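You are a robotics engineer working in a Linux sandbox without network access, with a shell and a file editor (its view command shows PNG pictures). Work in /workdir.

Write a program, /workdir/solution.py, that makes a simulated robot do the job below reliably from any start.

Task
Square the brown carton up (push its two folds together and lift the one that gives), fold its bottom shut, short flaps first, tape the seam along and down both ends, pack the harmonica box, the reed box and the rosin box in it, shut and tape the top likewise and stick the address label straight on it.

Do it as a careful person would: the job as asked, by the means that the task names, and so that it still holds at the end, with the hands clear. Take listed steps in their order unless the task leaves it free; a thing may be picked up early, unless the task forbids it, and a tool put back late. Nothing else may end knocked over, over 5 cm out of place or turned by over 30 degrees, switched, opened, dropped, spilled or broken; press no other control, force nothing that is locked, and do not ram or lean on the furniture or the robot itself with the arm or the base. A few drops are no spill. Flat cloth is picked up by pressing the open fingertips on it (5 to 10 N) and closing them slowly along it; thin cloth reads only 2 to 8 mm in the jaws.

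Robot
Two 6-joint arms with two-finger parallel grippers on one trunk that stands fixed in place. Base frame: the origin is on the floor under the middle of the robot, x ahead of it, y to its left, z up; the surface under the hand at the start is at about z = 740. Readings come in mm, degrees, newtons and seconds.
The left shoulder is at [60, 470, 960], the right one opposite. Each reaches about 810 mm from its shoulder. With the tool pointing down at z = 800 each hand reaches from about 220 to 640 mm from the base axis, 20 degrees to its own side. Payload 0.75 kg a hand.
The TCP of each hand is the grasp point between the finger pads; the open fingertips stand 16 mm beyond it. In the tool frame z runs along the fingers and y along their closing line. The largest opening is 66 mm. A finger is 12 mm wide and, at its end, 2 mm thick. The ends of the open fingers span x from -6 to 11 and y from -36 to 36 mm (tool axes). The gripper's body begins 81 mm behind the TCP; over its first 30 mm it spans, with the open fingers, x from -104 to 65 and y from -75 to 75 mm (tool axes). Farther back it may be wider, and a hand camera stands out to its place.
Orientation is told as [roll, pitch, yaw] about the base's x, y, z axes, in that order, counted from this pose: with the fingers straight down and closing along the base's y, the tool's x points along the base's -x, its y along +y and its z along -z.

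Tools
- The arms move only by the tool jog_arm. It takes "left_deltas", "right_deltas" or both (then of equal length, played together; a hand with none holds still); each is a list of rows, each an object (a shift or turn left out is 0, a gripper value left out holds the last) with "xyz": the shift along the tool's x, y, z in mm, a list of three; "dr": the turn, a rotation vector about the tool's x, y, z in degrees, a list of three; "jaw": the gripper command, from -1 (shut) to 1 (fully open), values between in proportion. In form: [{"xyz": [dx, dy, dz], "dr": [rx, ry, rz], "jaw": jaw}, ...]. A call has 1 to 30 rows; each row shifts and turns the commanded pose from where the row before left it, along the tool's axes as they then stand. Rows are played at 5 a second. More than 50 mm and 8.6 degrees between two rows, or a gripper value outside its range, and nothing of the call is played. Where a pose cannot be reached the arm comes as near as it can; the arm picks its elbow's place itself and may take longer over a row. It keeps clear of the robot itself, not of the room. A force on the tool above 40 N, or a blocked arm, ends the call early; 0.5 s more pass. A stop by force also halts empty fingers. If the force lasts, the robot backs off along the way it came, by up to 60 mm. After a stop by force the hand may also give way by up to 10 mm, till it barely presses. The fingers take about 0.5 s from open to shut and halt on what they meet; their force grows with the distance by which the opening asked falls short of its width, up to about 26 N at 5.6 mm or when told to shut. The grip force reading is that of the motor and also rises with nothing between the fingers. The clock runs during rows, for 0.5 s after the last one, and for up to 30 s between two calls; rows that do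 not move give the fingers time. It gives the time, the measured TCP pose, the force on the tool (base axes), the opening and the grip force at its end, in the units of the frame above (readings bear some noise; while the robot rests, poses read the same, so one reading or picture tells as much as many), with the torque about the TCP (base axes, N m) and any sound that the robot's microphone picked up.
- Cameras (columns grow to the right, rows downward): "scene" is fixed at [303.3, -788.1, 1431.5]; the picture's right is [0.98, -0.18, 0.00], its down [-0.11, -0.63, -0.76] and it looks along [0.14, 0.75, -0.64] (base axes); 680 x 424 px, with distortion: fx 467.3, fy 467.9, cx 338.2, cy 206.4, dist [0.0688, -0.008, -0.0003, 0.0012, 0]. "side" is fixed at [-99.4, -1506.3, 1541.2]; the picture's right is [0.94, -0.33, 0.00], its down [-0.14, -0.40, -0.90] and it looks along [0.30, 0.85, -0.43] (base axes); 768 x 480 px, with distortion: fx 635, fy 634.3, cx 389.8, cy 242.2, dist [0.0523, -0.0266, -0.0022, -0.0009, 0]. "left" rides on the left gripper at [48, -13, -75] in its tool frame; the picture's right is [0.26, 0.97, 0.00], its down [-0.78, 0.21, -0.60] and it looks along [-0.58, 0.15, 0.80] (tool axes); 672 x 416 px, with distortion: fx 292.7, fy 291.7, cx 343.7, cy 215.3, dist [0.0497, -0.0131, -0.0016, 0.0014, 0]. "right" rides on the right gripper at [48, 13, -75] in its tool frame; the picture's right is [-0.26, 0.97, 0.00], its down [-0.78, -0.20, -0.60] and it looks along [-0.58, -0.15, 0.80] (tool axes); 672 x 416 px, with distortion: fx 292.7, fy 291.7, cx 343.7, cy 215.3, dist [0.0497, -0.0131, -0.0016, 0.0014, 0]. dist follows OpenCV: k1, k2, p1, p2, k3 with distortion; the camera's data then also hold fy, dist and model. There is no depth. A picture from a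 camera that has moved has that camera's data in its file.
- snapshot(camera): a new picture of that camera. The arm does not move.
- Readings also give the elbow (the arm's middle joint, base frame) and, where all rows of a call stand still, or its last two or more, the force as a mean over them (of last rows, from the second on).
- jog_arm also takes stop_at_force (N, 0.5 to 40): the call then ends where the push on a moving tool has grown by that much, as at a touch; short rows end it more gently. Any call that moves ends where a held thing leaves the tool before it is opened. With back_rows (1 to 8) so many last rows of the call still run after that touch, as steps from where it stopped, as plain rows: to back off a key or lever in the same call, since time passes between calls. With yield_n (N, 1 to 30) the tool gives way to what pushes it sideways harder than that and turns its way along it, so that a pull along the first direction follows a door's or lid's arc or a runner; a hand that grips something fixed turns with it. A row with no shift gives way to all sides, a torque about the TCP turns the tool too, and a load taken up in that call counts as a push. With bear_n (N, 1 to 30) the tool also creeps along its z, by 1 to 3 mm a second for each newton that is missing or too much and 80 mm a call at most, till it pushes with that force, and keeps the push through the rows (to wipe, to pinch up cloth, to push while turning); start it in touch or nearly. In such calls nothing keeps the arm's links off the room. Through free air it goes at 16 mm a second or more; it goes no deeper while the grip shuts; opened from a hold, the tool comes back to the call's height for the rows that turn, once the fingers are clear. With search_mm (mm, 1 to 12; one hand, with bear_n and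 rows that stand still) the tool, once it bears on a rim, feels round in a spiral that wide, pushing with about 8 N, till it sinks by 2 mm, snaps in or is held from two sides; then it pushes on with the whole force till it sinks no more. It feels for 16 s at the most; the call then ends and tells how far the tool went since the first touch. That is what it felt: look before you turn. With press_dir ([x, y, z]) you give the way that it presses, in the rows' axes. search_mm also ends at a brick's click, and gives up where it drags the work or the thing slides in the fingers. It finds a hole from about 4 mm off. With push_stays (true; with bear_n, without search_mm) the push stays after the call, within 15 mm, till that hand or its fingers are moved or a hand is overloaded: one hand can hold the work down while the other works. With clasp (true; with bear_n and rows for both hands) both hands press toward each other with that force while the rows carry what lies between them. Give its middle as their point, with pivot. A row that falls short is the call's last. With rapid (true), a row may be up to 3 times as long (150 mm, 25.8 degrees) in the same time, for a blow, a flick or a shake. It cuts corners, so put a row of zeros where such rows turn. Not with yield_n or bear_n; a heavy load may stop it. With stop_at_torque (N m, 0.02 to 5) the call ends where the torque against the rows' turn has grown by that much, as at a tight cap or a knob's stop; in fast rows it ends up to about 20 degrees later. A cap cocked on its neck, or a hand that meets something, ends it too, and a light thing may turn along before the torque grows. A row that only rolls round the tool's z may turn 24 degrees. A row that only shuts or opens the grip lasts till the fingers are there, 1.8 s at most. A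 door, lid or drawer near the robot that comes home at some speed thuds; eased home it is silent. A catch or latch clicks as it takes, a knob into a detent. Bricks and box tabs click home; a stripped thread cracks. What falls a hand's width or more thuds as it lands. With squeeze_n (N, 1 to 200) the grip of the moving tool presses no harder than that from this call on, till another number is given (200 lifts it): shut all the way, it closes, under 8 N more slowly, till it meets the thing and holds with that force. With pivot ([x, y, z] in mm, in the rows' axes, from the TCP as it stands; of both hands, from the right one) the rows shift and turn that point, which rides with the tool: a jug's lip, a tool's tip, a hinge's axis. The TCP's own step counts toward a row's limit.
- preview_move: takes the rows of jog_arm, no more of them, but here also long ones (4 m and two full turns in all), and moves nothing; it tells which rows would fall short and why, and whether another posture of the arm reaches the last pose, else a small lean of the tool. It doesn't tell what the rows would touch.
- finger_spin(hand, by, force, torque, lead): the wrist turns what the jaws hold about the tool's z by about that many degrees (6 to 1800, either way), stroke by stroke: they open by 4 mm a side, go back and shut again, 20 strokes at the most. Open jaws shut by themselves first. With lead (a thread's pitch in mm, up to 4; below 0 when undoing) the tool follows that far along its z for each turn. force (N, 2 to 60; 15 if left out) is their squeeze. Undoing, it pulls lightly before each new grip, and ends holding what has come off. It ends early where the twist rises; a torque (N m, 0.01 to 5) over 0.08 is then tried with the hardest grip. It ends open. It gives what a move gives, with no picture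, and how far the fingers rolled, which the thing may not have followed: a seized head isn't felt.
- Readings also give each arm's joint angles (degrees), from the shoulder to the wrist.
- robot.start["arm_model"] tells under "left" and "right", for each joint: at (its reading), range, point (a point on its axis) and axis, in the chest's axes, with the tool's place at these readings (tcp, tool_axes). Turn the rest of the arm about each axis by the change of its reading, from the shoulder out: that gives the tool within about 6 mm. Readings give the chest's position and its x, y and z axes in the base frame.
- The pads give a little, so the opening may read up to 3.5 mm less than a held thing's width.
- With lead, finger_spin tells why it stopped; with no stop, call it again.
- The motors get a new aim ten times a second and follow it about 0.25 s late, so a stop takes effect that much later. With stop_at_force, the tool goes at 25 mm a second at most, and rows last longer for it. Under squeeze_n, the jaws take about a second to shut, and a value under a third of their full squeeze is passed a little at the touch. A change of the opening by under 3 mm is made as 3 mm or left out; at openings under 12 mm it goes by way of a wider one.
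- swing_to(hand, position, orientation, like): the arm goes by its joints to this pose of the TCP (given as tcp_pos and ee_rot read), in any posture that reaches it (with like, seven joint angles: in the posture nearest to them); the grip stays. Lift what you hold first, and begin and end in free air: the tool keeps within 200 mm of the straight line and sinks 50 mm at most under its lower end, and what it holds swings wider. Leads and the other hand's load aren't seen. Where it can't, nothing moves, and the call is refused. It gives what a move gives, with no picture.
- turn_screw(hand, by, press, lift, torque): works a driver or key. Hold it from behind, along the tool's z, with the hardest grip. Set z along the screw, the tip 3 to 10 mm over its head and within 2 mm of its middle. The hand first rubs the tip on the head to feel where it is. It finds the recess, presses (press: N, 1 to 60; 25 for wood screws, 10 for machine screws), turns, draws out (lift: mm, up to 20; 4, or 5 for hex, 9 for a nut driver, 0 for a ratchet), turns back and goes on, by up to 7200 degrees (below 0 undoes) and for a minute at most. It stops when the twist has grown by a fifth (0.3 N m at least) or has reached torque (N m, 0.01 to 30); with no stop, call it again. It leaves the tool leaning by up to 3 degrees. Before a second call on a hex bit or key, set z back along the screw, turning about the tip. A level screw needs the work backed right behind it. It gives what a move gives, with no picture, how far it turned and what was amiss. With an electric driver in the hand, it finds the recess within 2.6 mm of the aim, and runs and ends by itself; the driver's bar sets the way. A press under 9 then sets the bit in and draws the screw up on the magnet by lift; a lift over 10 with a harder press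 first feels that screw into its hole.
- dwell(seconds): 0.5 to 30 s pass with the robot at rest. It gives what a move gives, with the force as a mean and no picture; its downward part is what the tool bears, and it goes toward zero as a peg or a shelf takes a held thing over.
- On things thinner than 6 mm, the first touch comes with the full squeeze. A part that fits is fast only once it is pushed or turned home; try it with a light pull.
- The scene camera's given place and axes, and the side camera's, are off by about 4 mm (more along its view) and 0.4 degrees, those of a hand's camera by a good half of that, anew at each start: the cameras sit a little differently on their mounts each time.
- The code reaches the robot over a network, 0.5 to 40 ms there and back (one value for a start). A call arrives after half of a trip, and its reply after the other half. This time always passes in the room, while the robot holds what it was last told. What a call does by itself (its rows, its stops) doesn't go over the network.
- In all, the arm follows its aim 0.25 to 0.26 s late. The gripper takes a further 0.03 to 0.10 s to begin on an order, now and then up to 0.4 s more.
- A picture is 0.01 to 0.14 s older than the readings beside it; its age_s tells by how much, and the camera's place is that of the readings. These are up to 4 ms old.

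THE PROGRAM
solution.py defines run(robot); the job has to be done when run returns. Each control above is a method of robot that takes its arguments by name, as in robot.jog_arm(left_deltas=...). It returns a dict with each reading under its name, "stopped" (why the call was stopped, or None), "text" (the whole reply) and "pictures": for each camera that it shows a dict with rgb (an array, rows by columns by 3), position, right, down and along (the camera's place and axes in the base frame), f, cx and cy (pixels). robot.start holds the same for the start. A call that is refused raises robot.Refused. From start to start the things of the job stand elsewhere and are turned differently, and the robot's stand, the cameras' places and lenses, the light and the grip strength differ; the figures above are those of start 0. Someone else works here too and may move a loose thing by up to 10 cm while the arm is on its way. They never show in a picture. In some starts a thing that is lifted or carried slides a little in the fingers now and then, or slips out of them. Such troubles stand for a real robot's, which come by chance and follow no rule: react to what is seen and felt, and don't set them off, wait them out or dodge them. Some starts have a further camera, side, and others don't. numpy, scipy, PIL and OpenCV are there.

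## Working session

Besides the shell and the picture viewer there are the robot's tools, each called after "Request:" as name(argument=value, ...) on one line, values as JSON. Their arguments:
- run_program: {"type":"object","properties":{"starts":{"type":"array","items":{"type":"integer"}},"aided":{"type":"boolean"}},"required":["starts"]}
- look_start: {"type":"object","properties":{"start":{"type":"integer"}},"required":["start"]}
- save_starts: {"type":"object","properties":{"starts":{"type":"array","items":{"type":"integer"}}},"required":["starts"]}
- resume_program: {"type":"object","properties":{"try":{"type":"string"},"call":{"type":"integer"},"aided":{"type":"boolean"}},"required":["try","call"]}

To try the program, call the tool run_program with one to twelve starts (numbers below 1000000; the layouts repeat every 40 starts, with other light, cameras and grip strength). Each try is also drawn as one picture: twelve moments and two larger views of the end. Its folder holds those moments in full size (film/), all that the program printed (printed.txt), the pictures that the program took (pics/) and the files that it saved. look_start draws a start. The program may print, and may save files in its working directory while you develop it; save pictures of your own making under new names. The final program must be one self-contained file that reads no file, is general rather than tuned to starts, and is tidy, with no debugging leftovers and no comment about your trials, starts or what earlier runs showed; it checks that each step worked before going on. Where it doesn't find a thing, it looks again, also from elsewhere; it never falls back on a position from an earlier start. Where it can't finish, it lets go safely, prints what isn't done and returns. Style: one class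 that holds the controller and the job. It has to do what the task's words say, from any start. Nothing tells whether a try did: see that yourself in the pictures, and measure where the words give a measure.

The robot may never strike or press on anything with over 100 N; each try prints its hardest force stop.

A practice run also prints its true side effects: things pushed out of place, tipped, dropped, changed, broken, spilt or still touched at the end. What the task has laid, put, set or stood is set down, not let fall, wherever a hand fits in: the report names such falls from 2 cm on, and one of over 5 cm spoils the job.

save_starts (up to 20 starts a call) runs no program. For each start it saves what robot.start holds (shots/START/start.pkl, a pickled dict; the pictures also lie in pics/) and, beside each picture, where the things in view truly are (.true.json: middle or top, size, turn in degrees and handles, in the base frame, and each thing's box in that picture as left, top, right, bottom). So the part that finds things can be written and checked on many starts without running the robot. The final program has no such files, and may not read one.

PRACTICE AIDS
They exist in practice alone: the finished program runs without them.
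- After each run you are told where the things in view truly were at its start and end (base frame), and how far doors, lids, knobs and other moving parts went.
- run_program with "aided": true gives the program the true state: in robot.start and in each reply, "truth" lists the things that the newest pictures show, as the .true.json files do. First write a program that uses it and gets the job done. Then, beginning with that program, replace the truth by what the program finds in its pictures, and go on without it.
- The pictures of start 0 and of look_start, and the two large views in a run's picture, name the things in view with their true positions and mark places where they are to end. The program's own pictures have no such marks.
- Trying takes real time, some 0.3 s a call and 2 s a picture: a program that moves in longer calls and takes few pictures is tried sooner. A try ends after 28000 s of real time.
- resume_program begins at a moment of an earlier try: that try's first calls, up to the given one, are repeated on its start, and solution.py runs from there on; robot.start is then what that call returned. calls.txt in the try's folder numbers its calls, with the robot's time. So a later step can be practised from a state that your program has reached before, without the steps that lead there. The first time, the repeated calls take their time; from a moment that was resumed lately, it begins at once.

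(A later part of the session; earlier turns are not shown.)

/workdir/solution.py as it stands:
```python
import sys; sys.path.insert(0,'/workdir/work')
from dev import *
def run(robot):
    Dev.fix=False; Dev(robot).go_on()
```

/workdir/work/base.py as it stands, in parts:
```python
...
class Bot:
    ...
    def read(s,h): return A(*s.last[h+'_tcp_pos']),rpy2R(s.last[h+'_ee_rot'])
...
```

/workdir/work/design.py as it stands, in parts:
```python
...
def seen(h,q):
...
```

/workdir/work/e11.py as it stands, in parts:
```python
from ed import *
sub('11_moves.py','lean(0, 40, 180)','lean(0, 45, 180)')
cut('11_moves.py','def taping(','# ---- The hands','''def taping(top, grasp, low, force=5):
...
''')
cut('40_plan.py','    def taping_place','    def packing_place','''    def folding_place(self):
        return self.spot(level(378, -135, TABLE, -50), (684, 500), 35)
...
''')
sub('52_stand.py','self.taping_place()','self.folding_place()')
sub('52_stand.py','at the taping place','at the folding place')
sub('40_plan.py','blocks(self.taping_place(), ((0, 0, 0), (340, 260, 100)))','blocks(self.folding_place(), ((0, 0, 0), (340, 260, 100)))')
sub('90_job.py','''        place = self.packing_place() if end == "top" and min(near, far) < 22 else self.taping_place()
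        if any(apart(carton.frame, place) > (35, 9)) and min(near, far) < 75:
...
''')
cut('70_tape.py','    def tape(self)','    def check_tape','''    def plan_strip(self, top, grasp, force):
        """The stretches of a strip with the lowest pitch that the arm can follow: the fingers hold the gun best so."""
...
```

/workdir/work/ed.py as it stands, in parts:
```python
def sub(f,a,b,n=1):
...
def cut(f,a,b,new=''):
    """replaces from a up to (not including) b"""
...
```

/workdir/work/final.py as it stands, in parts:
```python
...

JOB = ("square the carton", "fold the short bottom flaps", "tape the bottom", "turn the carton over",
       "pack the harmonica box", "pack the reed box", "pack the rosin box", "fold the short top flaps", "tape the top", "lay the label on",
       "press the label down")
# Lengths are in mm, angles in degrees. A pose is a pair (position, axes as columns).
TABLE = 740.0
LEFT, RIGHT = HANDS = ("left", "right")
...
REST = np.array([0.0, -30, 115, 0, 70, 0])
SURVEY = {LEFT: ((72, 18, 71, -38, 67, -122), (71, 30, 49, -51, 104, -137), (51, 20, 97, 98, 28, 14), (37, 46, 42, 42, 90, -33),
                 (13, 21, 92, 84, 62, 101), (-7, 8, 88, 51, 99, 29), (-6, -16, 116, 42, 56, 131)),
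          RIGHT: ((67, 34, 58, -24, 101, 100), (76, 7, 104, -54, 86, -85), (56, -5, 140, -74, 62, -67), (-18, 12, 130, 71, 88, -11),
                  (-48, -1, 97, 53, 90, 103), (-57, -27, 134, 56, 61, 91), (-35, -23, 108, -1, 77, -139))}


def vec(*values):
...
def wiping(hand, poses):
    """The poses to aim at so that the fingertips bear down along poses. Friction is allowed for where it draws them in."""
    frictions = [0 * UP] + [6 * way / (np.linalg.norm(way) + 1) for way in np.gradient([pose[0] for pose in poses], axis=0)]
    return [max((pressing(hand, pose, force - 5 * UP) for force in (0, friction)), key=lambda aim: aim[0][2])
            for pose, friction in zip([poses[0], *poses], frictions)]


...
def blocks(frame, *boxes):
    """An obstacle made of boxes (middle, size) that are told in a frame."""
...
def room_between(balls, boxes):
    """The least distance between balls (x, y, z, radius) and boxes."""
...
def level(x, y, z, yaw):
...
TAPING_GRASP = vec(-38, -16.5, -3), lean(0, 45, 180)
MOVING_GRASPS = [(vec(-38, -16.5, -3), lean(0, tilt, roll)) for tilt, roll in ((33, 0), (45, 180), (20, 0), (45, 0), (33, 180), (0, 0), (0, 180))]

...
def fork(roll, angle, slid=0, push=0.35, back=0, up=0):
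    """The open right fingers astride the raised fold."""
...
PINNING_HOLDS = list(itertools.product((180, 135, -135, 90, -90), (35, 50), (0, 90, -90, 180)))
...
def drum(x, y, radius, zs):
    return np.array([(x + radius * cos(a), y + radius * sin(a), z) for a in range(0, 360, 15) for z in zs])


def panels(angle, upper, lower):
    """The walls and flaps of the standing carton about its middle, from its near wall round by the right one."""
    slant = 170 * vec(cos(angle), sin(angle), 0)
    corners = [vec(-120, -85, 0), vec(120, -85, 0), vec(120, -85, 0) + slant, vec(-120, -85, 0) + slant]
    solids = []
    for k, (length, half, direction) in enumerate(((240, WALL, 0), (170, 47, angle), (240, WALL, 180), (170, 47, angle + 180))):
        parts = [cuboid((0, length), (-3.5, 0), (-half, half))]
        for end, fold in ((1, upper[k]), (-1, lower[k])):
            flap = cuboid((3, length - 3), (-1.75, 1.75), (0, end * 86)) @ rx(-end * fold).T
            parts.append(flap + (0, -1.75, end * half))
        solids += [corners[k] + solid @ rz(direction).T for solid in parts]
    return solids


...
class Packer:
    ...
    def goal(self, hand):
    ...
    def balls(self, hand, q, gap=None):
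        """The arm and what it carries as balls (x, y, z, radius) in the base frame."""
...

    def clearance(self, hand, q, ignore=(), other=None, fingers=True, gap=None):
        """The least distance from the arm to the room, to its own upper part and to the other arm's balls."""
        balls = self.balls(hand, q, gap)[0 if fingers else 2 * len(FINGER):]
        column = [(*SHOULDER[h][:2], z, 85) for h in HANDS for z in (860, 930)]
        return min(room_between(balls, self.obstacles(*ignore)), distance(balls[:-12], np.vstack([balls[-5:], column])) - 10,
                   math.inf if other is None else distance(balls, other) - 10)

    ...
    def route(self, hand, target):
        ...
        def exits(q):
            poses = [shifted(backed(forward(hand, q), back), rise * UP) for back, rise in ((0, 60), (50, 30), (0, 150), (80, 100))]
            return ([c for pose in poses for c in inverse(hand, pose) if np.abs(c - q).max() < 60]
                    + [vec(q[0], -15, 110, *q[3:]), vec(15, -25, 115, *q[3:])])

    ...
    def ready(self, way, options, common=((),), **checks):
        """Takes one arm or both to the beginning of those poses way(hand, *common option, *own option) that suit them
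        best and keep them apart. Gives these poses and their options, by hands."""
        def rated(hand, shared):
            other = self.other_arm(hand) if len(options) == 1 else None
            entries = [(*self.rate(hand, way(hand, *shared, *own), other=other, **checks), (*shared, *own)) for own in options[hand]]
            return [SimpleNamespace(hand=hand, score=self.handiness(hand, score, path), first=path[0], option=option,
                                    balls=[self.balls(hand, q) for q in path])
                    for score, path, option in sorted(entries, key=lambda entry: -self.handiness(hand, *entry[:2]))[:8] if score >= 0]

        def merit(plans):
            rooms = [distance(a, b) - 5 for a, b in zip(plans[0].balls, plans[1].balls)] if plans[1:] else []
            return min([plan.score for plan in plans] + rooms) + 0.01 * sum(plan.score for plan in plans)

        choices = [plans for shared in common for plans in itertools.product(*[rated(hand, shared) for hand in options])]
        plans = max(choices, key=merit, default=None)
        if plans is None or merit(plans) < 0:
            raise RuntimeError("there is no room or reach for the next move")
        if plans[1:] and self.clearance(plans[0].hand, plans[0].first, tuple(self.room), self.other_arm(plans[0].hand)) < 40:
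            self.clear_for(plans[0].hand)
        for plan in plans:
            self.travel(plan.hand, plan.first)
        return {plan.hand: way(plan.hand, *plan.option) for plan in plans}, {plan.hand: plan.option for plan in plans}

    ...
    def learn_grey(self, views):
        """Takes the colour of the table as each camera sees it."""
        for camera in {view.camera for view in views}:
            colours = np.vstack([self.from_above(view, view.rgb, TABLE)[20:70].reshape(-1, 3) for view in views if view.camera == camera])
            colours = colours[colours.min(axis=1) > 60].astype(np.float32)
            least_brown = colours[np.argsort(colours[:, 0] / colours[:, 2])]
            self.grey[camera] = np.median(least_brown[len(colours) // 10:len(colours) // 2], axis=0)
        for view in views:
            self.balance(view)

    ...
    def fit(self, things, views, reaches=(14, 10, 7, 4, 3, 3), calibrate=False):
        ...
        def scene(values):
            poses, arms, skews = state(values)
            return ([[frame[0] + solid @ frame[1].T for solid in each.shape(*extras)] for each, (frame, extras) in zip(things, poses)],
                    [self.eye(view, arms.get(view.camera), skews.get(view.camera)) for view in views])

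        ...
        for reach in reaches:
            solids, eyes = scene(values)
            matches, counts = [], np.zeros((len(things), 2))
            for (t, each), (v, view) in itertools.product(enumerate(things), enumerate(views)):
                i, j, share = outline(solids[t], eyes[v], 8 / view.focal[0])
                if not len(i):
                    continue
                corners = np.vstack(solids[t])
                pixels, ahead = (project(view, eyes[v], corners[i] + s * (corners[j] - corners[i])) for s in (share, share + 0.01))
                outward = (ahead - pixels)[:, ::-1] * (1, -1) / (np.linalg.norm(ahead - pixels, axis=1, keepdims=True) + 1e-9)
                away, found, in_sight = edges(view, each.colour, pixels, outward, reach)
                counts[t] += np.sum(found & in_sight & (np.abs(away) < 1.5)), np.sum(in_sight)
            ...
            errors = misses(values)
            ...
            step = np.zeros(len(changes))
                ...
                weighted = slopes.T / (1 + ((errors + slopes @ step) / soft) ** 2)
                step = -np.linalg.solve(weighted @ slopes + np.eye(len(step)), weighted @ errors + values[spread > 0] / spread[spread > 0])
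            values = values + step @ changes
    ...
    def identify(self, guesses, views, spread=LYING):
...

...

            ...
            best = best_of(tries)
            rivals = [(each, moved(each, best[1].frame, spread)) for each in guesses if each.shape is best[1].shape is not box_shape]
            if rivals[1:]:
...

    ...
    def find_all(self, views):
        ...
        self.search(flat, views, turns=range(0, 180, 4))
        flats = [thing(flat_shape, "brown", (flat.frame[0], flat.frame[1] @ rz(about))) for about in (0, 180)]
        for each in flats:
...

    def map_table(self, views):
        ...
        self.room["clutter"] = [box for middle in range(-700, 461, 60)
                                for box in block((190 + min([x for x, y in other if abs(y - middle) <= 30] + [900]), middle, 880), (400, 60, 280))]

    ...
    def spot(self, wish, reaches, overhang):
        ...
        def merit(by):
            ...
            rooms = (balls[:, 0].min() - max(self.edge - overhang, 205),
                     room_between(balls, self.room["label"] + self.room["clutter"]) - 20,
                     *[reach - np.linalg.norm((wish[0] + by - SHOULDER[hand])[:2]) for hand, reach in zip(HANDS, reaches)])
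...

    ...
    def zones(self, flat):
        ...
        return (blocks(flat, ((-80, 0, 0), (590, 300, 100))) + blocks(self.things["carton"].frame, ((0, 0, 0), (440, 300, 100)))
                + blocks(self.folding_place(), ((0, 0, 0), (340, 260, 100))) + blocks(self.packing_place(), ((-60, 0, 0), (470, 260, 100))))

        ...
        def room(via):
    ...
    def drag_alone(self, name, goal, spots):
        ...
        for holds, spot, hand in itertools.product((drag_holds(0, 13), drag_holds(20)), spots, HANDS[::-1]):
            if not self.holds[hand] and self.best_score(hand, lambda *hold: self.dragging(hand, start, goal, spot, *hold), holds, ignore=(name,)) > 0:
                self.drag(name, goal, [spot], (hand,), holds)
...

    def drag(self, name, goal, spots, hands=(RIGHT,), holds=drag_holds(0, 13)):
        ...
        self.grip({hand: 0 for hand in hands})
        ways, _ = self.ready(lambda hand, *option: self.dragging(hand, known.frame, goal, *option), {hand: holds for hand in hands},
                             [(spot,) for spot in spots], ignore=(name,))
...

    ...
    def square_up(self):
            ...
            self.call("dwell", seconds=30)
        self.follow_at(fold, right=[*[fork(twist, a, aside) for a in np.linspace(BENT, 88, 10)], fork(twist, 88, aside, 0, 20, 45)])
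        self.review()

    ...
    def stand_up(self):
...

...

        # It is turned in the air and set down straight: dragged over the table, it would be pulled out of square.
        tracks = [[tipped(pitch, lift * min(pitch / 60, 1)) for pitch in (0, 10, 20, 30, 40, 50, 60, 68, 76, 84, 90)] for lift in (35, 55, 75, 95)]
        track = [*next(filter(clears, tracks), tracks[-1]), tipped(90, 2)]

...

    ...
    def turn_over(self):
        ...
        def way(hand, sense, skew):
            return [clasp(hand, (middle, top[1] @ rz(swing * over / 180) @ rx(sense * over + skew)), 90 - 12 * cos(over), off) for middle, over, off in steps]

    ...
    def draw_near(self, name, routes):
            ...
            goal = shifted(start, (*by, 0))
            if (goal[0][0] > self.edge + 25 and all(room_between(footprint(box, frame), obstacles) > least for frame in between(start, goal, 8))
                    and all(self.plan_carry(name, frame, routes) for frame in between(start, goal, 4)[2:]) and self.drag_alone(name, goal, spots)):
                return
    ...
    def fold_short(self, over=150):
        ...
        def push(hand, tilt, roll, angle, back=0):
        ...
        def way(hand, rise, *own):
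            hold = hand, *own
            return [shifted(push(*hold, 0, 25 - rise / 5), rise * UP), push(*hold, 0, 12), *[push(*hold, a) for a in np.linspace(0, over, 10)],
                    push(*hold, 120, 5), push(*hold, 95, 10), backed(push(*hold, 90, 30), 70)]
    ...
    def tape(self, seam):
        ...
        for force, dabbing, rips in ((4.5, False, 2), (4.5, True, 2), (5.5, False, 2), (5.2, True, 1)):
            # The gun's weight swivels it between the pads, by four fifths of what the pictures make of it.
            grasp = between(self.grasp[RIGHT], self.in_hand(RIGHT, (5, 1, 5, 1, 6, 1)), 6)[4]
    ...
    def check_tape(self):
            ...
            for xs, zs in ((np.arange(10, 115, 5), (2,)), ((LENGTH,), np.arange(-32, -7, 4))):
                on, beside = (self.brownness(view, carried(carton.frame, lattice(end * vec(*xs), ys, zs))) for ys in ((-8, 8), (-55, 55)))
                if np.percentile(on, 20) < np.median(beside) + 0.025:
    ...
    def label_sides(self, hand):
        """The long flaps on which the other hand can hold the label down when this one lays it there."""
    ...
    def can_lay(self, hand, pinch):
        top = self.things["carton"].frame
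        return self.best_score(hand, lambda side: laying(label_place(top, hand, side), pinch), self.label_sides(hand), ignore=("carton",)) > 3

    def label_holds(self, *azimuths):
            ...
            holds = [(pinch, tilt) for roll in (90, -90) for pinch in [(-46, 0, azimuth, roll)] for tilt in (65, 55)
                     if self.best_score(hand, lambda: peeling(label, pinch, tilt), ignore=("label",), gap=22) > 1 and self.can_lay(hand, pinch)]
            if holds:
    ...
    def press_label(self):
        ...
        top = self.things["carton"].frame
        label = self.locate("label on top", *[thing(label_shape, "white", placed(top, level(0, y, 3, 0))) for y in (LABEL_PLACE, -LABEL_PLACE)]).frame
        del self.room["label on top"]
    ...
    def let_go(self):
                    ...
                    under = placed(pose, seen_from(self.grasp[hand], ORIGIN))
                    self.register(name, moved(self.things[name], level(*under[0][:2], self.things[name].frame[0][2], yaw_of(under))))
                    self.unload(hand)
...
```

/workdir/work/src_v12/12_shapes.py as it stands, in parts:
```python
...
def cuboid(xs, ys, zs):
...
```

```bash
cd /workdir/work && cp final.py /tmp/before.py && cat > wrapl.py <<'E'
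from ed import *
import collections
B = [('00_head.py',14,'"tape the top"'),('00_head.py',55,'(-18, 12'),('11_moves.py',3,'for tilt, roll'),('11_moves.py',17,'*(dabs'),
('12_shapes.py',33,'for solid in'),('20_ctl.py',216,'for back, rise'),('20_ctl.py',310,'for own in'),('20_ctl.py',313,'if score >= 0'),
('30_see.py',24,'for view in views'),('30_see.py',53,'for way in'),('30_see.py',91,'for each, (frame'),('30_see.py',108,'for s in (share'),
('30_see.py',118,'weighted @ errors'),('35_survey.py',63,'if each.shape is'),('35_survey.py',178,'(400, 60, 280)'),
('40_plan.py',85,'+ blocks(self.packing'),('40_plan.py',108,'room_between(balls, self.room'),('40_plan.py',152,'key=merit'),
('40_plan.py',176,'holds, ignore'),('40_plan.py',187,'{hand: holds'),('50_square.py',31,'fork(twist, 88'),('52_stand.py',22,'for lift in'),
('55_clasp.py',53,'for middle, over'),('58_pack.py',35,'and all(room_'),('58_pack.py',36,'and self.drag_alone'),('58_pack.py',116,'for about in'),
('60_fold.py',17,'*[push(*hold, a)'),('60_fold.py',21,'ignore=('),('70_tape.py',50,'for a in range'),('70_tape.py',159,'for ys in'),
('80_label.py',7,'if any('),('80_label.py',12,'self.label_sides(hand), ig'),('80_label.py',19,'and self.can_lay'),('80_label.py',72,'self.label_sides(hand), ig'),
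('80_label.py',99,'for y in (LABEL'),('90_job.py',101,'level(*under')]
for f,n,m in sorted(B, key=lambda b:(b[0],-b[1])):
    p='src/'+f; L=open(p).read().split('\n'); l=L[n-1]; i=l.index(m); st=[]
    for k,c in enumerate(l[:i]):
        if c in '([{': st.append(k)
        elif c in ')]}' and st: st.pop()
    ind = st[-1]+1 if st else len(l)-len(l.lstrip())
    L[n-1:n]=[l[:i].rstrip(), ' '*ind+l[i:]]
    open(p,'w').write('\n'.join(L))
E
python3 wrapl.py; diff -r src_v12 src | grep '^>' | cut -c1-150 | head -120; awk 'length>130{print FILENAME":"FNR":"$0}' src/*.py
```

```text
>        "pack the harmonica box", "pack the reed box", "pack the rosin box", "fold the short top flaps",
>        "tape the top", "lay the label on",
>           RIGHT: ((67, 34, 58, -24, 101, 100), (76, 7, 104, -54, 86, -85), (56, -5, 140, -74, 62, -67),
>                   (-18, 12, 130, 71, 88, -11),
> def wiping(hand, poses):
>     """The poses to aim at so that the fingertips bear down along poses. Friction is allowed for where it draws them in."""
>     frictions = [0 * UP] + [6 * way / (np.linalg.norm(way) + 1) for way in np.gradient([pose[0] for pose in poses], axis=0)]
>     return [max((pressing(hand, pose, force - 5 * UP) for force in (0, friction)), key=lambda aim: aim[0][2])
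>             for pose, friction in zip([poses[0], *poses], frictions)]
> 
> 
> MOVING_GRASPS = [(vec(-38, -16.5, -3), lean(0, tilt, roll))
>                  for tilt, roll in ((33, 0), (45, 180), (20, 0), (45, 0), (33, 180), (0, 0), (0, 180))]
>     stretches = ([(end + 24, -44, high),
>                   *(dabs if dabbing else [(end, -44, high), (end, -44, high, -force), (end, 6, high, -force)])],
>             + [solid for s in (-1, 1)
>                for solid in (plate((-202, -38), (47 * s, 133 * s)), plate((-32, 202), (WALL * s, 136.5 * s)),
>             poses = [shifted(backed(forward(hand, q), back), rise * UP)
>                      for back, rise in ((0, 60), (50, 30), (0, 150), (80, 100))]
>             entries = [(*self.rate(hand, way(hand, *shared, *own), other=other, **checks), (*shared, *own))
>                        for own in options[hand]]
>                     for score, path, option in sorted(entries, key=lambda entry: -self.handiness(hand, *entry[:2]))[:8]
>                     if score >= 0]
>             colours = np.vstack([self.from_above(view, view.rgb, TABLE)[20:70].reshape(-1, 3)
>                                  for view in views if view.camera == camera])
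>         ring = np.array([corners[np.argmax(corners @ (way + UP / 100))] + 20 * way
>                          for way in (rz(a)[0] for a in range(5, 366, 15))])
>             return ([[frame[0] + solid @ frame[1].T for solid in each.shape(*extras)]
>                      for each, (frame, extras) in zip(things, poses)],
>                 pixels, ahead = (project(view, eyes[v], corners[i] + s * (corners[j] - corners[i]))
>                                  for s in (share, share + 0.01))
>                 step = -np.linalg.solve(weighted @ slopes + np.eye(len(step)),
>                                         weighted @ errors + values[spread > 0] / spread[spread > 0])
>             rivals = [(each, moved(each, best[1].frame, spread)) for each in guesses
>                       if each.shape is best[1].shape is not box_shape]
>                                 for box in block((190 + min([x for x, y in other if abs(y - middle) <= 30] + [900]), middle, 880),
>                                                  (400, 60, 280))]
>                 + blocks(self.folding_place(), ((0, 0, 0), (340, 260, 100)))
>                 + blocks(self.packing_place(), ((-60, 0, 0), (470, 260, 100))))
>         return min(room_between(balls, self.obstacles("carton", "table", "shelf")),
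>                    room_between(balls, self.room["clutter"]) - 40,
>             for by, corner in sorted(itertools.product(slides, lattice((-180, 180), (-112, 112), (10,))[:, :3]),
>                                      key=merit, reverse=True):
>             if not self.holds[hand] and self.best_score(hand, lambda *hold: self.dragging(hand, start, goal, spot, *hold),
>                                                         holds, ignore=(name,)) > 0:
>         ways, _ = self.ready(lambda hand, *option: self.dragging(hand, known.frame, goal, *option),
>                              {hand: holds for hand in hands},
>         self.follow({hand: wiping(hand, ways[hand][1:-1]) for hand in hands}, step=7, hold=1)
>         self.follow_at(fold, right=[*[fork(twist, a, aside) for a in np.linspace(BENT, 88, 10)],
>                                     fork(twist, 88, aside, 0, 20, 45)])
>         tracks = [[tipped(pitch, lift * min(pitch / 60, 1)) for pitch in (0, 10, 20, 30, 40, 50, 60, 68, 76, 84, 90)]
>                   for lift in (35, 55, 75, 95)]
>             return [clasp(hand, (middle, top[1] @ rz(swing * over / 180) @ rx(sense * over + skew)), 90 - 12 * cos(over), off)
>                     for middle, over, off in steps]
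>             if (goal[0][0] > self.edge + 25
>                 and all(room_between(footprint(box, frame), obstacles) > least for frame in between(start, goal, 8))
>                     and all(self.plan_carry(name, frame, routes) for frame in between(start, goal, 4)[2:])
>                     and self.drag_alone(name, goal, spots)):
>         self.carry(name, [[placed(top, (vec(0, y * side, z), rx(roll * side) @ rz(about))) for y, z, roll in steps]
>                           for about in (0, 180)])
>             return [shifted(push(*hold, 0, 25 - rise / 5), rise * UP), push(*hold, 0, 12),
>                     *[push(*hold, a) for a in np.linspace(0, over, 10)],
>         ways, _ = self.ready(way, {hand: list(itertools.product((45, 10), (42, 30), (0, 180))) for hand in HANDS},
>                              ignore=("carton",))
>             arc = [placed(self.home, (vec(150 - 275 * sin(a), -16.5, 248 * cos(a) + 6), lean(0, 30, roll + 180)))
>                    for a in range(0, 91, 15)]
>                 on, beside = (self.brownness(view, carried(carton.frame, lattice(end * vec(*xs), ys, zs)))
>                               for ys in ((-8, 8), (-55, 55)))
>         return [(side,) for side in (1, -1)
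>                 if any(self.rate(OTHER[hand], pinning(label_place(top, hand, side), *hold), ("carton",))[0] > 5
>         return self.best_score(hand, lambda side: laying(label_place(top, hand, side), pinch),
>                                self.label_sides(hand), ignore=("carton",)) > 3
>                      if self.best_score(hand, lambda: peeling(label, pinch, tilt), ignore=("label",), gap=22) > 1
>                      and self.can_lay(hand, pinch)]
>         _, (side,) = self.ready_one(hand, lambda side: laying(label_place(top, hand, side), pinch),
>                                     self.label_sides(hand), ignore=("carton",))
>         label = self.locate("label on top", *[thing(label_shape, "white", placed(top, level(0, y, 3, 0)))
>                                               for y in (LABEL_PLACE, -LABEL_PLACE)]).frame
>                     self.register(name, moved(self.things[name],
>                                               level(*under[0][:2], self.things[name].frame[0][2], yaw_of(under))))
src/11_moves.py:17:    dabs = [step for z in (-36, -23, -10, 2) for step in ((end + 5, z + 2, high), (end, z, high, -force, 3))] + [(end + 5, 4, high)]
src/11_moves.py:81:SLIDES = [vec(x, y, 0) for x in range(-120, 121, 15) for y in range(-120, 151, 15)]  # how the flat carton may be shifted to turn it
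src/40_plan.py:140:        """Turns the flat carton toward goal with the right hand alone: dragged by a corner, it trails round a point beyond its middle."""
src/70_tape.py:42:        """Lifts the overturned gun by its handle's end till it hangs, turns it about, and lays it at its place on its other side."""
src/70_tape.py:81:        """The stretches of a strip with the gun as square to both ends as the arm can hold it: so it twists least in the fingers."""
```

```bash
cd /workdir/work && python3 - <<'E'
from ed import *
cut('00_head.py','JOB = (','# Lengths are','''JOB = ("square the carton", "fold the short bottom flaps", "tape the bottom", "turn the carton over",
       "pack the harmonica box", "pack the reed box", "pack the rosin box", "fold the short top flaps", "tape the top",
       "lay the label on", "press the label down")
''')
cut('00_head.py','SURVEY = {',None,'''SURVEY = {LEFT: ((72, 18, 71, -38, 67, -122), (71, 30, 49, -51, 104, -137), (51, 20, 97, 98, 28, 14),
                 (37, 46, 42, 42, 90, -33), (13, 21, 92, 84, 62, 101), (-7, 8, 88, 51, 99, 29), (-6, -16, 116, 42, 56, 131)),
          RIGHT: ((67, 34, 58, -24, 101, 100), (76, 7, 104, -54, 86, -85), (56, -5, 140, -74, 62, -67),
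                  (-18, 12, 130, 71, 88, -11), (-48, -1, 97, 53, 90, 103), (-57, -27, 134, 56, 61, 91),
                  (-35, -23, 108, -1, 77, -139))}
''')
sub('11_moves.py','''(end, z, high, -force, 3))] + [(end + 5, 4, high)]
    stretches = ([(end + 24, -44, high),
                  *(dabs if dabbing else [(end, -44, high), (end, -44, high, -force), (end, 6, high, -force)])],''','''(end, z, high, -force, 3))]
    rising = [*dabs, (end + 5, 4, high)] if dabbing else [(end, -44, high), (end, -44, high, -force), (end, 6, high, -force)]
    stretches = ([(end + 24, -44, high), *rising],''')
sub('11_moves.py','''SLIDES = [vec(x, y, 0) for x in range(-120, 121, 15) for y in range(-120, 151, 15)]  # how the flat carton may be shifted to turn it
TURNING_SPOTS = [vec(95, 45, 1), vec(95, -45, 1), vec(108, -60, 1)]  # where two hands may press on the shut carton to turn it
''','''# How the flat carton may be shifted to turn it, and where two hands may press on the shut carton to turn it.
SLIDES = [vec(x, y, 0) for x in range(-120, 121, 15) for y in range(-120, 151, 15)]
TURNING_SPOTS = [vec(95, 45, 1), vec(95, -45, 1), vec(108, -60, 1)]
''')
sub('40_plan.py','Turns the flat carton toward goal with the right hand alone: dragged by a corner, it trails round a point beyond its middle.','Turns the flat carton toward goal with one hand: dragged by a corner, it trails round a point beyond its middle.')
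sub('70_tape.py',"Lifts the overturned gun by its handle's end till it hangs, turns it about, and lays it at its place on its other side.","Lifts the overturned gun by its handle's end till it hangs, turns it about, and lays it down on its other side.")
sub('70_tape.py',"The stretches of a strip with the gun as square to both ends as the arm can hold it: so it twists least in the fingers.","The stretches of a strip with the gun as square to both ends as the arm can hold it, so that it twists least.")
sub('70_tape.py',"# The gun's weight swivels it between the pads, by four fifths of what the pictures make of it.","# The gun's weight swivels it between the pads: the grasp is moved most of the way to the one that is seen.")
sub('58_pack.py','''            if (goal[0][0] > self.edge + 25
                and all(room''','''            if (goal[0][0] > self.edge + 25
                    and all(room''')
sub('40_plan.py','''                             {hand: holds for hand in hands},
                             [(spot,)''','''                             {hand: holds for hand in hands}, [(spot,)''')
sub('40_plan.py','''                   room_between(balls, self.room["clutter"]) - 40,
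                   balls[:, 0].min() - 90, min(''','''                   room_between(balls, self.room["clutter"]) - 40, balls[:, 0].min() - 90,
                   min(''')
E
grep -n "for s in (-1, 1)$" -B4 -A4 src/12_shapes.py; sed -n 1,12p src/80_label.py; python3 strip.py; python3 - <<'E'
import ast,difflib
a,b=[ast.unparse(ast.parse(open(f).read())).splitlines() for f in ('/tmp/before.py','/workdir/work/final.py')]
for l in difflib.unified_diff(a,b,n=0): print(l[:200])
E
cat dry_out.txt
```

```text
29-    def plate(xs, ys):
30-        return np.array([(x, y, np.interp(x, (-205, -35), (7, 13))) for x in xs for y in ys])
31-
32-    return ([plate((-205, -35), (-47, 47)), plate((-35, 205), (-WALL, WALL))]
33:            + [solid for s in (-1, 1)
34-               for solid in (plate((-202, -38), (47 * s, 133 * s)), plate((-32, 202), (WALL * s, 136.5 * s)),
35-                                                    cuboid((-202, -38), (125 * s, 136.5 * s), (3.5,)))])
36-
37-

    # ---- The label

    def label_sides(self, hand):
        """The long flaps on which the other hand can hold the label down when this one lays it there."""
        top = self.things["carton"].frame
        return [(side,) for side in (1, -1)
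                if any(self.rate(OTHER[hand], pinning(label_place(top, hand, side), *hold), ("carton",))[0] > 5
                                                   for hold in PINNING_HOLDS)]

    def can_lay(self, hand, pinch):
        top = self.things["carton"].frame
2239 lines, over 130: 0 max 130
--- 

+++ 

@@ -251,2 +251,3 @@

-    dabs = [step for z in (-36, -23, -10, 2) for step in ((end + 5, z + 2, high), (end, z, high, -force, 3))] + [(end + 5, 4, high)]
-    stretches = ([(end + 24, -44, high), *(dabs if dabbing else [(end, -44, high), (end, -44, high, -force), (end, 6, high, -force)])], [(end, 22, high, -3), (LENGTH - 6, 21, high), (LENGTH - 15, 19,
+    dabs = [step for z in (-36, -23, -10, 2) for step in ((end + 5, z + 2, high), (end, z, high, -force, 3))]
+    rising = [*dabs, (end + 5, 4, high)] if dabbing else [(end, -44, high), (end, -44, high, -force), (end, 6, high, -force)]
+    stretches = ([(end + 24, -44, high), *rising], [(end, 22, high, -3), (LENGTH - 6, 21, high), (LENGTH - 15, 19, high), (LENGTH - 17, 14, high, 0, 4.5), (LENGTH - 60, 14, high / 2 + 44, 0, 6.5), (5
@@ -1187 +1188 @@

-        """Turns the flat carton toward goal with the right hand alone: dragged by a corner, it trails round a point beyond its middle."""
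+        """Turns the flat carton toward goal with one hand: dragged by a corner, it trails round a point beyond its middle."""
@@ -1643 +1644 @@

-        """Lifts the overturned gun by its handle's end till it hangs, turns it about, and lays it at its place on its other side."""
+        """Lifts the overturned gun by its handle's end till it hangs, turns it about, and lays it down on its other side."""
@@ -1677 +1678 @@

-        """The stretches of a strip with the gun as square to both ends as the arm can hold it: so it twists least in the fingers."""
+        """The stretches of a strip with the gun as square to both ends as the arm can hold it, so that it twists least."""
```

```bash
cd /workdir/work && cat src/30_see.py src/35_survey.py
```

```text
    # ---- Finding things

    def snap(self, camera):
        """Takes a picture. Its colours are divided by the table's, and what the dark arms hide is marked."""
        picture = self.call("snapshot", camera=camera)["pictures"][camera]
        view = SimpleNamespace(camera=camera, told=camera_pose(picture), distortion=picture.get("dist", [0] * 5),
                               focal=vec(picture["f"], picture.get("fy", picture["f"])), centre=vec(picture["cx"], picture["cy"]),
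                               read=self.joints(camera) - self.offset[camera] if camera in HANDS else None,
                               rgb=picture["rgb"])
        if camera in self.grey:
            self.balance(view)
        return view

    def balance(self, view):
        view.balanced, view.likeness = cv2.GaussianBlur(view.rgb / self.grey[view.camera], (0, 0), 0.6), {}
        dark = (view.balanced.max(axis=2) < 0.5) & (np.ptp(view.balanced, axis=2) < 0.1)
        thick = cv2.morphologyEx(dark.astype(np.uint8), cv2.MORPH_OPEN, np.ones((7, 7)))
        view.hidden = cv2.dilate(thick, np.ones((5, 5))).astype(np.float32)

    def learn_grey(self, views):
        """Takes the colour of the table as each camera sees it."""
        for camera in {view.camera for view in views}:
            colours = np.vstack([self.from_above(view, view.rgb, TABLE)[20:70].reshape(-1, 3)
                                 for view in views if view.camera == camera])
            colours = colours[colours.min(axis=1) > 60].astype(np.float32)
            least_brown = colours[np.argsort(colours[:, 0] / colours[:, 2])]
            self.grey[camera] = np.median(least_brown[len(colours) // 10:len(colours) // 2], axis=0)
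        for view in views:
            self.balance(view)

    def eye(self, view, arm=None, skew=None):
        """Where the camera truly was."""
        camera = view.camera
        skew = self.skew[camera] if skew is None else skew
        pose = placed(view.told, (skew[:3], turn(skew[3:])))
        if camera not in HANDS:
            return pose
        offset, shift = (self.offset[camera], self.shift[camera]) if arm is None else (arm[:6], arm[6:])
        return placed(shifted(forward(camera, view.read + offset), shift), seen_from(forward(camera, view.read), pose))

    def from_above(self, view, image, height, beyond=0):
        """An image of a view, laid out on the level GRID at a height."""
        points = np.column_stack([GRID.reshape(-1, 2), np.full(GRID.size // 2, height)])
        return sample(image, project(view, self.eye(view), points).reshape(GRID.shape), beyond)

    def search(self, sought, views, within=2000, turns=range(0, 360, 6)):
        """Sets a thing that stands level to the place and turn at which it best shows its colour, and its surroundings don't."""
        solids = sought.shape(*sought.extras)
        lines = np.array([pair for solid in solids for pair in itertools.combinations(0.9 * solid + 0.1 * solid.mean(axis=0), 2)])
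        lengths = np.linalg.norm(lines[:, 1] - lines[:, 0], axis=1)
        lines = lines[self.random.choice(len(lines), 100, p=lengths / lengths.sum())]
        corners = np.vstack(solids)
        ring = np.array([corners[np.argmax(corners @ (way + UP / 100))] + 20 * way
                         for way in (rz(a)[0] for a in range(5, 366, 15))])
        along = np.cumsum([0, *np.linalg.norm(np.diff(ring, axis=0), axis=1)])
        around = np.column_stack([np.interp(np.linspace(0, along[-1], 40), along, values) for values in ring.T])
        points = np.vstack([lines[:, 0] + self.random.random((100, 1)) * (lines[:, 1] - lines[:, 0]), around])
        weights = [1 / len(lines)] * len(lines) + [-0.5 / len(around)] * len(around)
        heights = np.round(points[:, 2] / 15) * 15 + sought.frame[0][2]
        maps = {}
        for height in set(heights):
            sight = [1 - self.from_above(view, view.hidden, height, 1) for view in views]
            shown = [np.clip(1.6 * self.from_above(view, likeness(view, sought.colour), height) - 0.3, 0, 1) for view in views]
            maps[height] = np.sum(np.multiply(sight, shown), axis=0) / (np.sum(sight, axis=0) + 0.3)
        allowed = np.linalg.norm(GRID - sought.frame[0][:2], axis=2) < within
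        best = 0, sought.frame
        for axes in (rz(angle) @ sought.frame[1] for angle in turns):
            score = allowed * sum(weight * cv2.warpAffine(maps[height], vec((1, 0, -y), (0, 1, -x)), GRID.shape[1::-1])
                                  for weight, height, (x, y, _) in zip(weights, heights, points @ axes.T / CELL))
            if score.max() > best[0]:
                best = score.max(), (vec(*GRID.reshape(-1, 2)[score.argmax()], sought.frame[0][2]), axes)
        sought.frame = best[1]
        return best[0]

    def fit(self, things, views, reaches=(14, 10, 7, 4, 3, 3), calibrate=False):
        """Moves things, and if asked the cameras and arms, till the things' outlines lie on the pictures' edges."""
        hands, cameras = (HANDS, sorted(self.grey)) if calibrate else ((), ())
        spreads = [each.spread for each in things] + [ARM_SPREAD for _ in hands] + [SKEW_SPREAD[int(c in HANDS)] for c in cameras]
        splits = np.cumsum([len(s) for s in spreads])[:-1]
        spread = np.concatenate(spreads)
        values = np.concatenate([0 * each.spread for each in things] + [np.append(self.offset[h], self.shift[h]) for h in hands]
                                + [self.skew[c] for c in cameras])
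        changes = np.diag(spread)[spread > 0]

        def state(values):
            parts = iter(np.split(values, splits))
            poses = [(placed(each.frame, (v[:3], turn(v[3:6]))), each.extras + v[6:]) for each, v in zip(things, parts)]
            return poses, dict(zip(hands, parts)), dict(zip(cameras, parts))

        def scene(values):
            poses, arms, skews = state(values)
            return ([[frame[0] + solid @ frame[1].T for solid in each.shape(*extras)]
                     for each, (frame, extras) in zip(things, poses)],
                    [self.eye(view, arms.get(view.camera), skews.get(view.camera)) for view in views])

        def misses(values):
            solids, eyes = scene(values)
            corners = [np.vstack(shape) for shape in solids]
            return np.concatenate([[]] + [((project(views[v], eyes[v], corners[t][i] + share * (corners[t][j] - corners[t][i]))
                                            - pixels) * outward).sum(axis=1) for t, v, i, j, share, pixels, outward in matches])

        for reach in reaches:
            solids, eyes = scene(values)
            matches, counts = [], np.zeros((len(things), 2))
            for (t, each), (v, view) in itertools.product(enumerate(things), enumerate(views)):
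                i, j, share = outline(solids[t], eyes[v], 8 / view.focal[0])
                if not len(i):
                    continue
                corners = np.vstack(solids[t])
                pixels, ahead = (project(view, eyes[v], corners[i] + s * (corners[j] - corners[i]))
                                 for s in (share, share + 0.01))
                outward = (ahead - pixels)[:, ::-1] * (1, -1) / (np.linalg.norm(ahead - pixels, axis=1, keepdims=True) + 1e-9)
                away, found, in_sight = edges(view, each.colour, pixels, outward, reach)
                counts[t] += np.sum(found & in_sight & (np.abs(away) < 1.5)), np.sum(in_sight)
                matches.append((t, v, *[a[found] for a in (i, j, share, pixels + away[:, None] * outward, outward)]))
            errors = misses(values)
            slopes = np.column_stack([(misses(values + 1e-3 * change) - errors) * 1e3 for change in changes])
            step = np.zeros(len(changes))
            for soft in (0.3 + reach / 8) * vec(4, 2, 1, 1, 1, 1):
                weighted = slopes.T / (1 + ((errors + slopes @ step) / soft) ** 2)
                step = -np.linalg.solve(weighted @ slopes + np.eye(len(step)),
                                        weighted @ errors + values[spread > 0] / spread[spread > 0])
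            values = values + step @ changes
        poses, arms, skews = state(values)
        self.debug = matches, misses(values), scene(values)
        for each, pose, (agreeing, in_sight) in zip(things, poses, counts):
            (each.frame, each.extras), each.agreement = pose, agreeing / (in_sight + 5)
        for hand, arm in arms.items():
            self.aimed[hand] = self.aimed[hand] + arm[:6] - self.offset[hand]
            self.offset[hand], self.shift[hand] = arm[:6], arm[6:]
        self.skew.update(skews)

    def register(self, name, found):
        """Keeps a thing that was found, and takes it as an obstacle."""
        self.things[name] = found
        if name in ("gun", "label"):
            frame = found.frame[0], found.frame[1] @ rx(180 * (found.shape is overturned_shape))
            self.room[name] = blocks(frame, *(GUN_BOXES if name == "gun" else FEEDER_BOXES))
        else:
            corners = np.vstack(found.shape(*found.extras))
            self.room[name] = blocks(found.frame, ((corners.max(axis=0) + corners.min(axis=0)) / 2, np.ptp(corners, axis=0)))

    def find(self, sought, views, within=2000, twins=(0,)):
        """Searches and fits a thing. Of its turns by twins, which look much alike, it keeps the one that fits best."""
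        self.search(sought, views, within)
        tries = [moved(sought, (sought.frame[0], sought.frame[1] @ rz(twin))) for twin in twins]
        for each in tries:
            self.fit([each], views)
        return max(tries, key=lambda each: each.agreement)

    def fixed_views(self):
        return [self.snap(camera) for camera in self.skew if camera not in HANDS]

    def look(self, hand, target, sights):
        """Takes a picture of target with a hand's camera, from the best of sights: azimuth, tilt and distance."""
        place, axes = self.mount[hand]

        def way(azimuth, tilt, reach, roll):
            sight = lean(azimuth, tilt, roll)
            tool = sight @ rz(90) @ rx(-10) @ axes.T
            return [(target - reach * sight[:, 2] - tool @ place, tool)]

        options = [(*sight, roll) for sight in sights for roll in (0, 45, -45, 90, -90)]
        self.ready_one(hand, way, options)
        return self.snap(hand)

    def looks(self, target, hands, aside=0):
        """Pictures of target from those of hands that are free, with open fingers, and from the fixed cameras."""
        hands = [hand for hand in hands if not self.holds[hand]]
        if any(self.gap(hand) < 60 for hand in hands):
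            self.grip({hand: OPENING for hand in hands})
        views = []
        for hand in hands:
            azimuth = heading(target - SHOULDER[hand]) + aside
            views.append(self.look(hand, target, [(azimuth + by, tilt, 470) for by in (0, -15, 15) for tilt in (35, 48)]))
        return views + self.fixed_views()

    def identify(self, guesses, views, spread=LYING):
        """The guess that fits the pictures best, once it is fitted; None if none fits, even after a search. The first
        guess, which is the likeliest, wins a near tie."""
        def merit(entry):
            return entry[1].agreement + 0.04 * (entry[0] is guesses[0])

        def best_of(tries):
            for _, each in tries:
                self.fit([each], views)
            return max(tries, key=merit)

        for within in (0, 150, 2000):
            tries = [(each, moved(each, each.frame, spread)) for each in guesses]
            for _, each in tries if within else ():
                self.search(each, views, within, sorted(range(-180, 180, 4), key=abs)[:90 if each.colour == "blue" else 45])
            best = best_of(tries)
            rivals = [(each, moved(each, best[1].frame, spread)) for each in guesses
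                      if each.shape is best[1].shape is not box_shape]
            if rivals[1:]:
                best = max(best, best_of(rivals), key=merit)
            if best[1].agreement > 0.5:
                return best[1]
        return None

    def locate(self, name, *guesses, hands=HANDS):
        """Looks at a thing, if need be from several sides. It is expected as one of guesses, or else as it last was."""
        guesses = guesses or [self.things[name]]
        self.register(name, guesses[0])
        frame, views = guesses[0].frame, []
        middle = frame[0] + frame[1] @ np.mean([solid.mean(axis=0) for solid in guesses[0].shape(*guesses[0].extras)], axis=0)
        for aside in (0, 35, -35):
            views += self.looks(middle, hands, aside)
            found = self.identify(guesses, views) or aside and self.identify(guesses, views, ASLANT)
            if found:
                if name == "carton" and aside:
                    height = next(each.frame[0][2] for each in guesses if each.shape is found.shape)
                    found.frame = level(*found.frame[0][:2], height, yaw_of(found.frame))
                self.register(name, found)
                return found
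        raise RuntimeError(f"the {name} isn't found")

    def glance(self, name, *hands):
        """Looks at a thing from where the hands are, and gives its place."""
        found = self.identify([self.things[name]], [self.snap(hand) for hand in hands] + self.fixed_views())
        if found:
            self.register(name, found)
        return self.things[name].frame

    def confirm(self, name, *hands):
        """Checks that a thing has stayed in its place, and gives this. Raises if it hasn't."""
        before = self.things[name].frame
        if any(apart(self.glance(name, *hands), before) > (12, 8)):
            raise RuntimeError(f"the {name} has moved")
        return self.things[name].frame

    def in_hand(self, hand, spread):
        """Looks how what a hand holds lies in it, and gives the hand's pose in its frame."""
        known = self.things[self.holds[hand]]
        held = thing(known.shape, known.colour, placed(self.pose(hand), seen_from(self.grasp[hand], ORIGIN)), (), spread)
        self.fit([held], [self.snap(camera) for camera in self.skew])
        if held.agreement < 0.3:
            raise RuntimeError(f"the {self.holds[hand]} isn't seen in the {hand} hand")
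        return seen_from(held.frame, self.pose(hand))

    def hope_for(self, shape=None, frame=None, extras=None):
        """Notes a way in which the step in hand may leave the carton."""
        now = self.things["carton"]
        self.hoped.append(thing(shape or now.shape, "brown", frame or now.frame, now.extras if extras is None else extras))

    def review(self):
        """Looks at what has become of the carton."""
        hoped, self.hoped = self.hoped, []
        carton = self.locate("carton", *hoped, self.things["carton"])
        if carton.shape is upturned_shape and min(carton.extras[1:4:2]) > 75:  # the folded flaps keep the walls from shearing
            self.register("carton", thing(upturned_shape, "brown", carton.frame, carton.extras[:4]))

    def survey(self):
        """Looks the table over, finds the things, and learns from their outlines how the arms and cameras are off."""
        self.room["unseen"] = block((500, 0, 780), (900, 1500, 80)) + block((820, -250, 880), (400, 700, 300))
        self.travel(RIGHT, REST)
        views = []
        for jitter in (0, 5):
            for hand in HANDS:
                for q in SURVEY[hand]:
                    self.travel(hand, q + jitter * vec(1, -1, -1, 1, 1, 1))
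                    views.append(self.snap(hand))
                self.travel(hand, REST)
            views += self.fixed_views()
            if self.find_all(views):
                break
        else:
            raise RuntimeError("not all things were found")
        del self.room["unseen"]
        self.home = self.things["gun"].frame
        self.map_table(views)

    def find_all(self, views):
        self.learn_grey(views)
        flat = thing(flat_shape, "brown", level(0, 0, TABLE, 0))
        self.search(flat, views, turns=range(0, 180, 4))
        flats = [thing(flat_shape, "brown", (flat.frame[0], flat.frame[1] @ rz(about))) for about in (0, 180)]
        for each in flats:
            self.fit([each], views, (25, 18, 12, 8, 5, 4), calibrate=True)
        found = {"carton": max(flats, key=lambda each: each.agreement)}
        self.fit([found["carton"]], views, (12, 8, 5), calibrate=True)
        for name, size in ITEMS.items():
            found[name] = self.find(small_box(name, ORIGIN, size[2]), views, twins=(0, 90))
        found["gun"] = self.find(thing(gun_shape, "blue", level(0, 0, TABLE + 29, 0)), views)
        found["label"] = label = self.find(thing(label_shape, "white", level(0, 0, TABLE + 75, 0)), views)
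        label.frame = level(*label.frame[0], wrap(yaw_of(label.frame), 180))
        self.fit(list(found.values()), views, (5, 4, 3), calibrate=True)
        for name, each in found.items():
            self.register(name, each)
        return min(each.agreement for each in found.values()) > 0.45

    def map_table(self, views):
        """Finds the bare table and its near edge, and takes whatever else stands at its far side as an obstacle."""
        colours = np.array([self.from_above(view, view.balanced, TABLE) for view in views])
        sight = np.array([self.from_above(view, view.hidden, TABLE, 1) == 0 for view in views])
        shade = colours.mean(axis=3)
        grey = sight & (np.ptp(colours, axis=3) < 0.07 * shade) & (np.abs(shade - 1) < 0.35)
        bare = cv2.medianBlur((grey.sum(axis=0) > 0.3 * sight.sum(axis=0)).astype(np.uint8), 5)
        blue = np.ma.median(np.ma.array(colours[..., 2], mask=~sight), axis=0)  # the table is bluer than the floor
        xs, ys = GRID[1:-1, 0, 0], GRID[0, 1:-1, 1]
        rise = np.ma.median(blue[2:] - blue[:-2], axis=1)
        self.edge = xs[np.argmax(rise * (xs > 180) * (xs < 400))]
        fall = np.ma.median((blue[:, :-2] - blue[:, 2:])[1:-1][np.abs(xs - self.edge - 150) < 140], axis=0)
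        self.end = ys[np.argmax(fall * (ys > 330))]
        known = [box for name in self.things for box in self.room[name]]
        other = [(x, y) for x, y in GRID[1::3, 1::3][cv2.dilate(bare, np.ones((5, 5)))[1::3, 1::3] == 0]
                 if x > self.edge + 400 and room_between(vec((x, y, TABLE, 0)), known) > 45]
        self.room["clutter"] = [box for middle in range(-700, 461, 60)
                                for box in block((190 + min([x for x, y in other if abs(y - middle) <= 30] + [900]), middle, 880),
                                                 (400, 60, 280))]
```

```bash
cd /workdir/work && python3 - <<'E'
from ed import *
sub('12_shapes.py','''                                                    cuboid((-202, -38), (125''','''                             cuboid((-202, -38), (125''')
sub('80_label.py','''                                                   for hold in PINNING_HOLDS)]''','''                       for hold in PINNING_HOLDS)]''')
E
python3 strip.py; sleep 420; cat dry_out.txt; cat /tmp/d1.txt /tmp/d2.txt | grep -c OK
```

```text
2239 lines, over 130: 0 max 130
31
```

```bash
cd /workdir/work && sleep 150; cat dry_out.txt; cat /tmp/d1.txt /tmp/d2.txt | grep -c OK
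```

```text
2(2) 4(2) 6(2) 8(2) 10(2) 12(2) 14(2) 16(2) 18(2) 20(2) 22(2) 24(2) 26(2) 28(2) 30(2) 32(2) 34(2) 36(2) 38(2) 1(2) 3(2) 5(2) 7(2) 9(2) 11(2) 13(2) 15(2) 17(2) 19(2) 23(2) 25(2) 27(2) 29(2) 31(2) 33(2) 35(2) 37(2) 39(2) 
0 FAIL at slide the flat carton clear: there is no room or reach for the next move t=102 calls 61 cpu 8 min score 20
    0 slide the flat carton clear -> there is no room or reach for the next mov
     WHY left (array([ 152.3, -112. ,   10. ]), 0, -90) ['q4 0..0 q5 71..90 q6 88..97 q3>23 q2<69 shelf 2 first 19']
     WHY left (array([  69.2, -112. ,   10. ]), 13, 90) ['q4 0..1 q5 60..75 q6 -95..-88 q3>25 q2<69 shelf 18 first 57']
     WHY left (array([ 152.3, -112. ,   10. ]), 0, 90) ['q4 0..0 q5 71..90 q6 -91..-81 q3>22 q2<69 shelf 1 first 19']
     WHY right (array([ 152.3, -112. ,   10. ]), 0, 0) ['q4 0..0 q5 38..58 q6 -28..-23 q3>88 q2<39 gun 49 first 57']
     WHY right (array([ 152.3, -112. ,   10. ]), 0, 90) ['q4 0..0 q5 38..58 q6 61..66 q3>88 q2<39 gun 63 first 57']
     WHY right (array([ 152.3, -112. ,   10. ]), 0, -90) ['q4 0..0 q5 37..58 q6 -118..-113 q3>89 q2<38 gun 51 first 57']
21 FAIL at put the harmonica box aside: no hand finds a way to move the harmonica box t=49 calls 34 cpu 67 min score 28
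    21 put the harmonica box aside -> no hand finds a way to move the harmonica 
38
```

```bash
cd /workdir && python3 work/strip.py /workdir/solution.py && python3 -c "import ast;ast.parse(open('solution.py').read())" && cp solution.py work/solution_083.py && cp -r work/src work/src_v13
```

```text
2239 lines, over 130: 0 max 130
```

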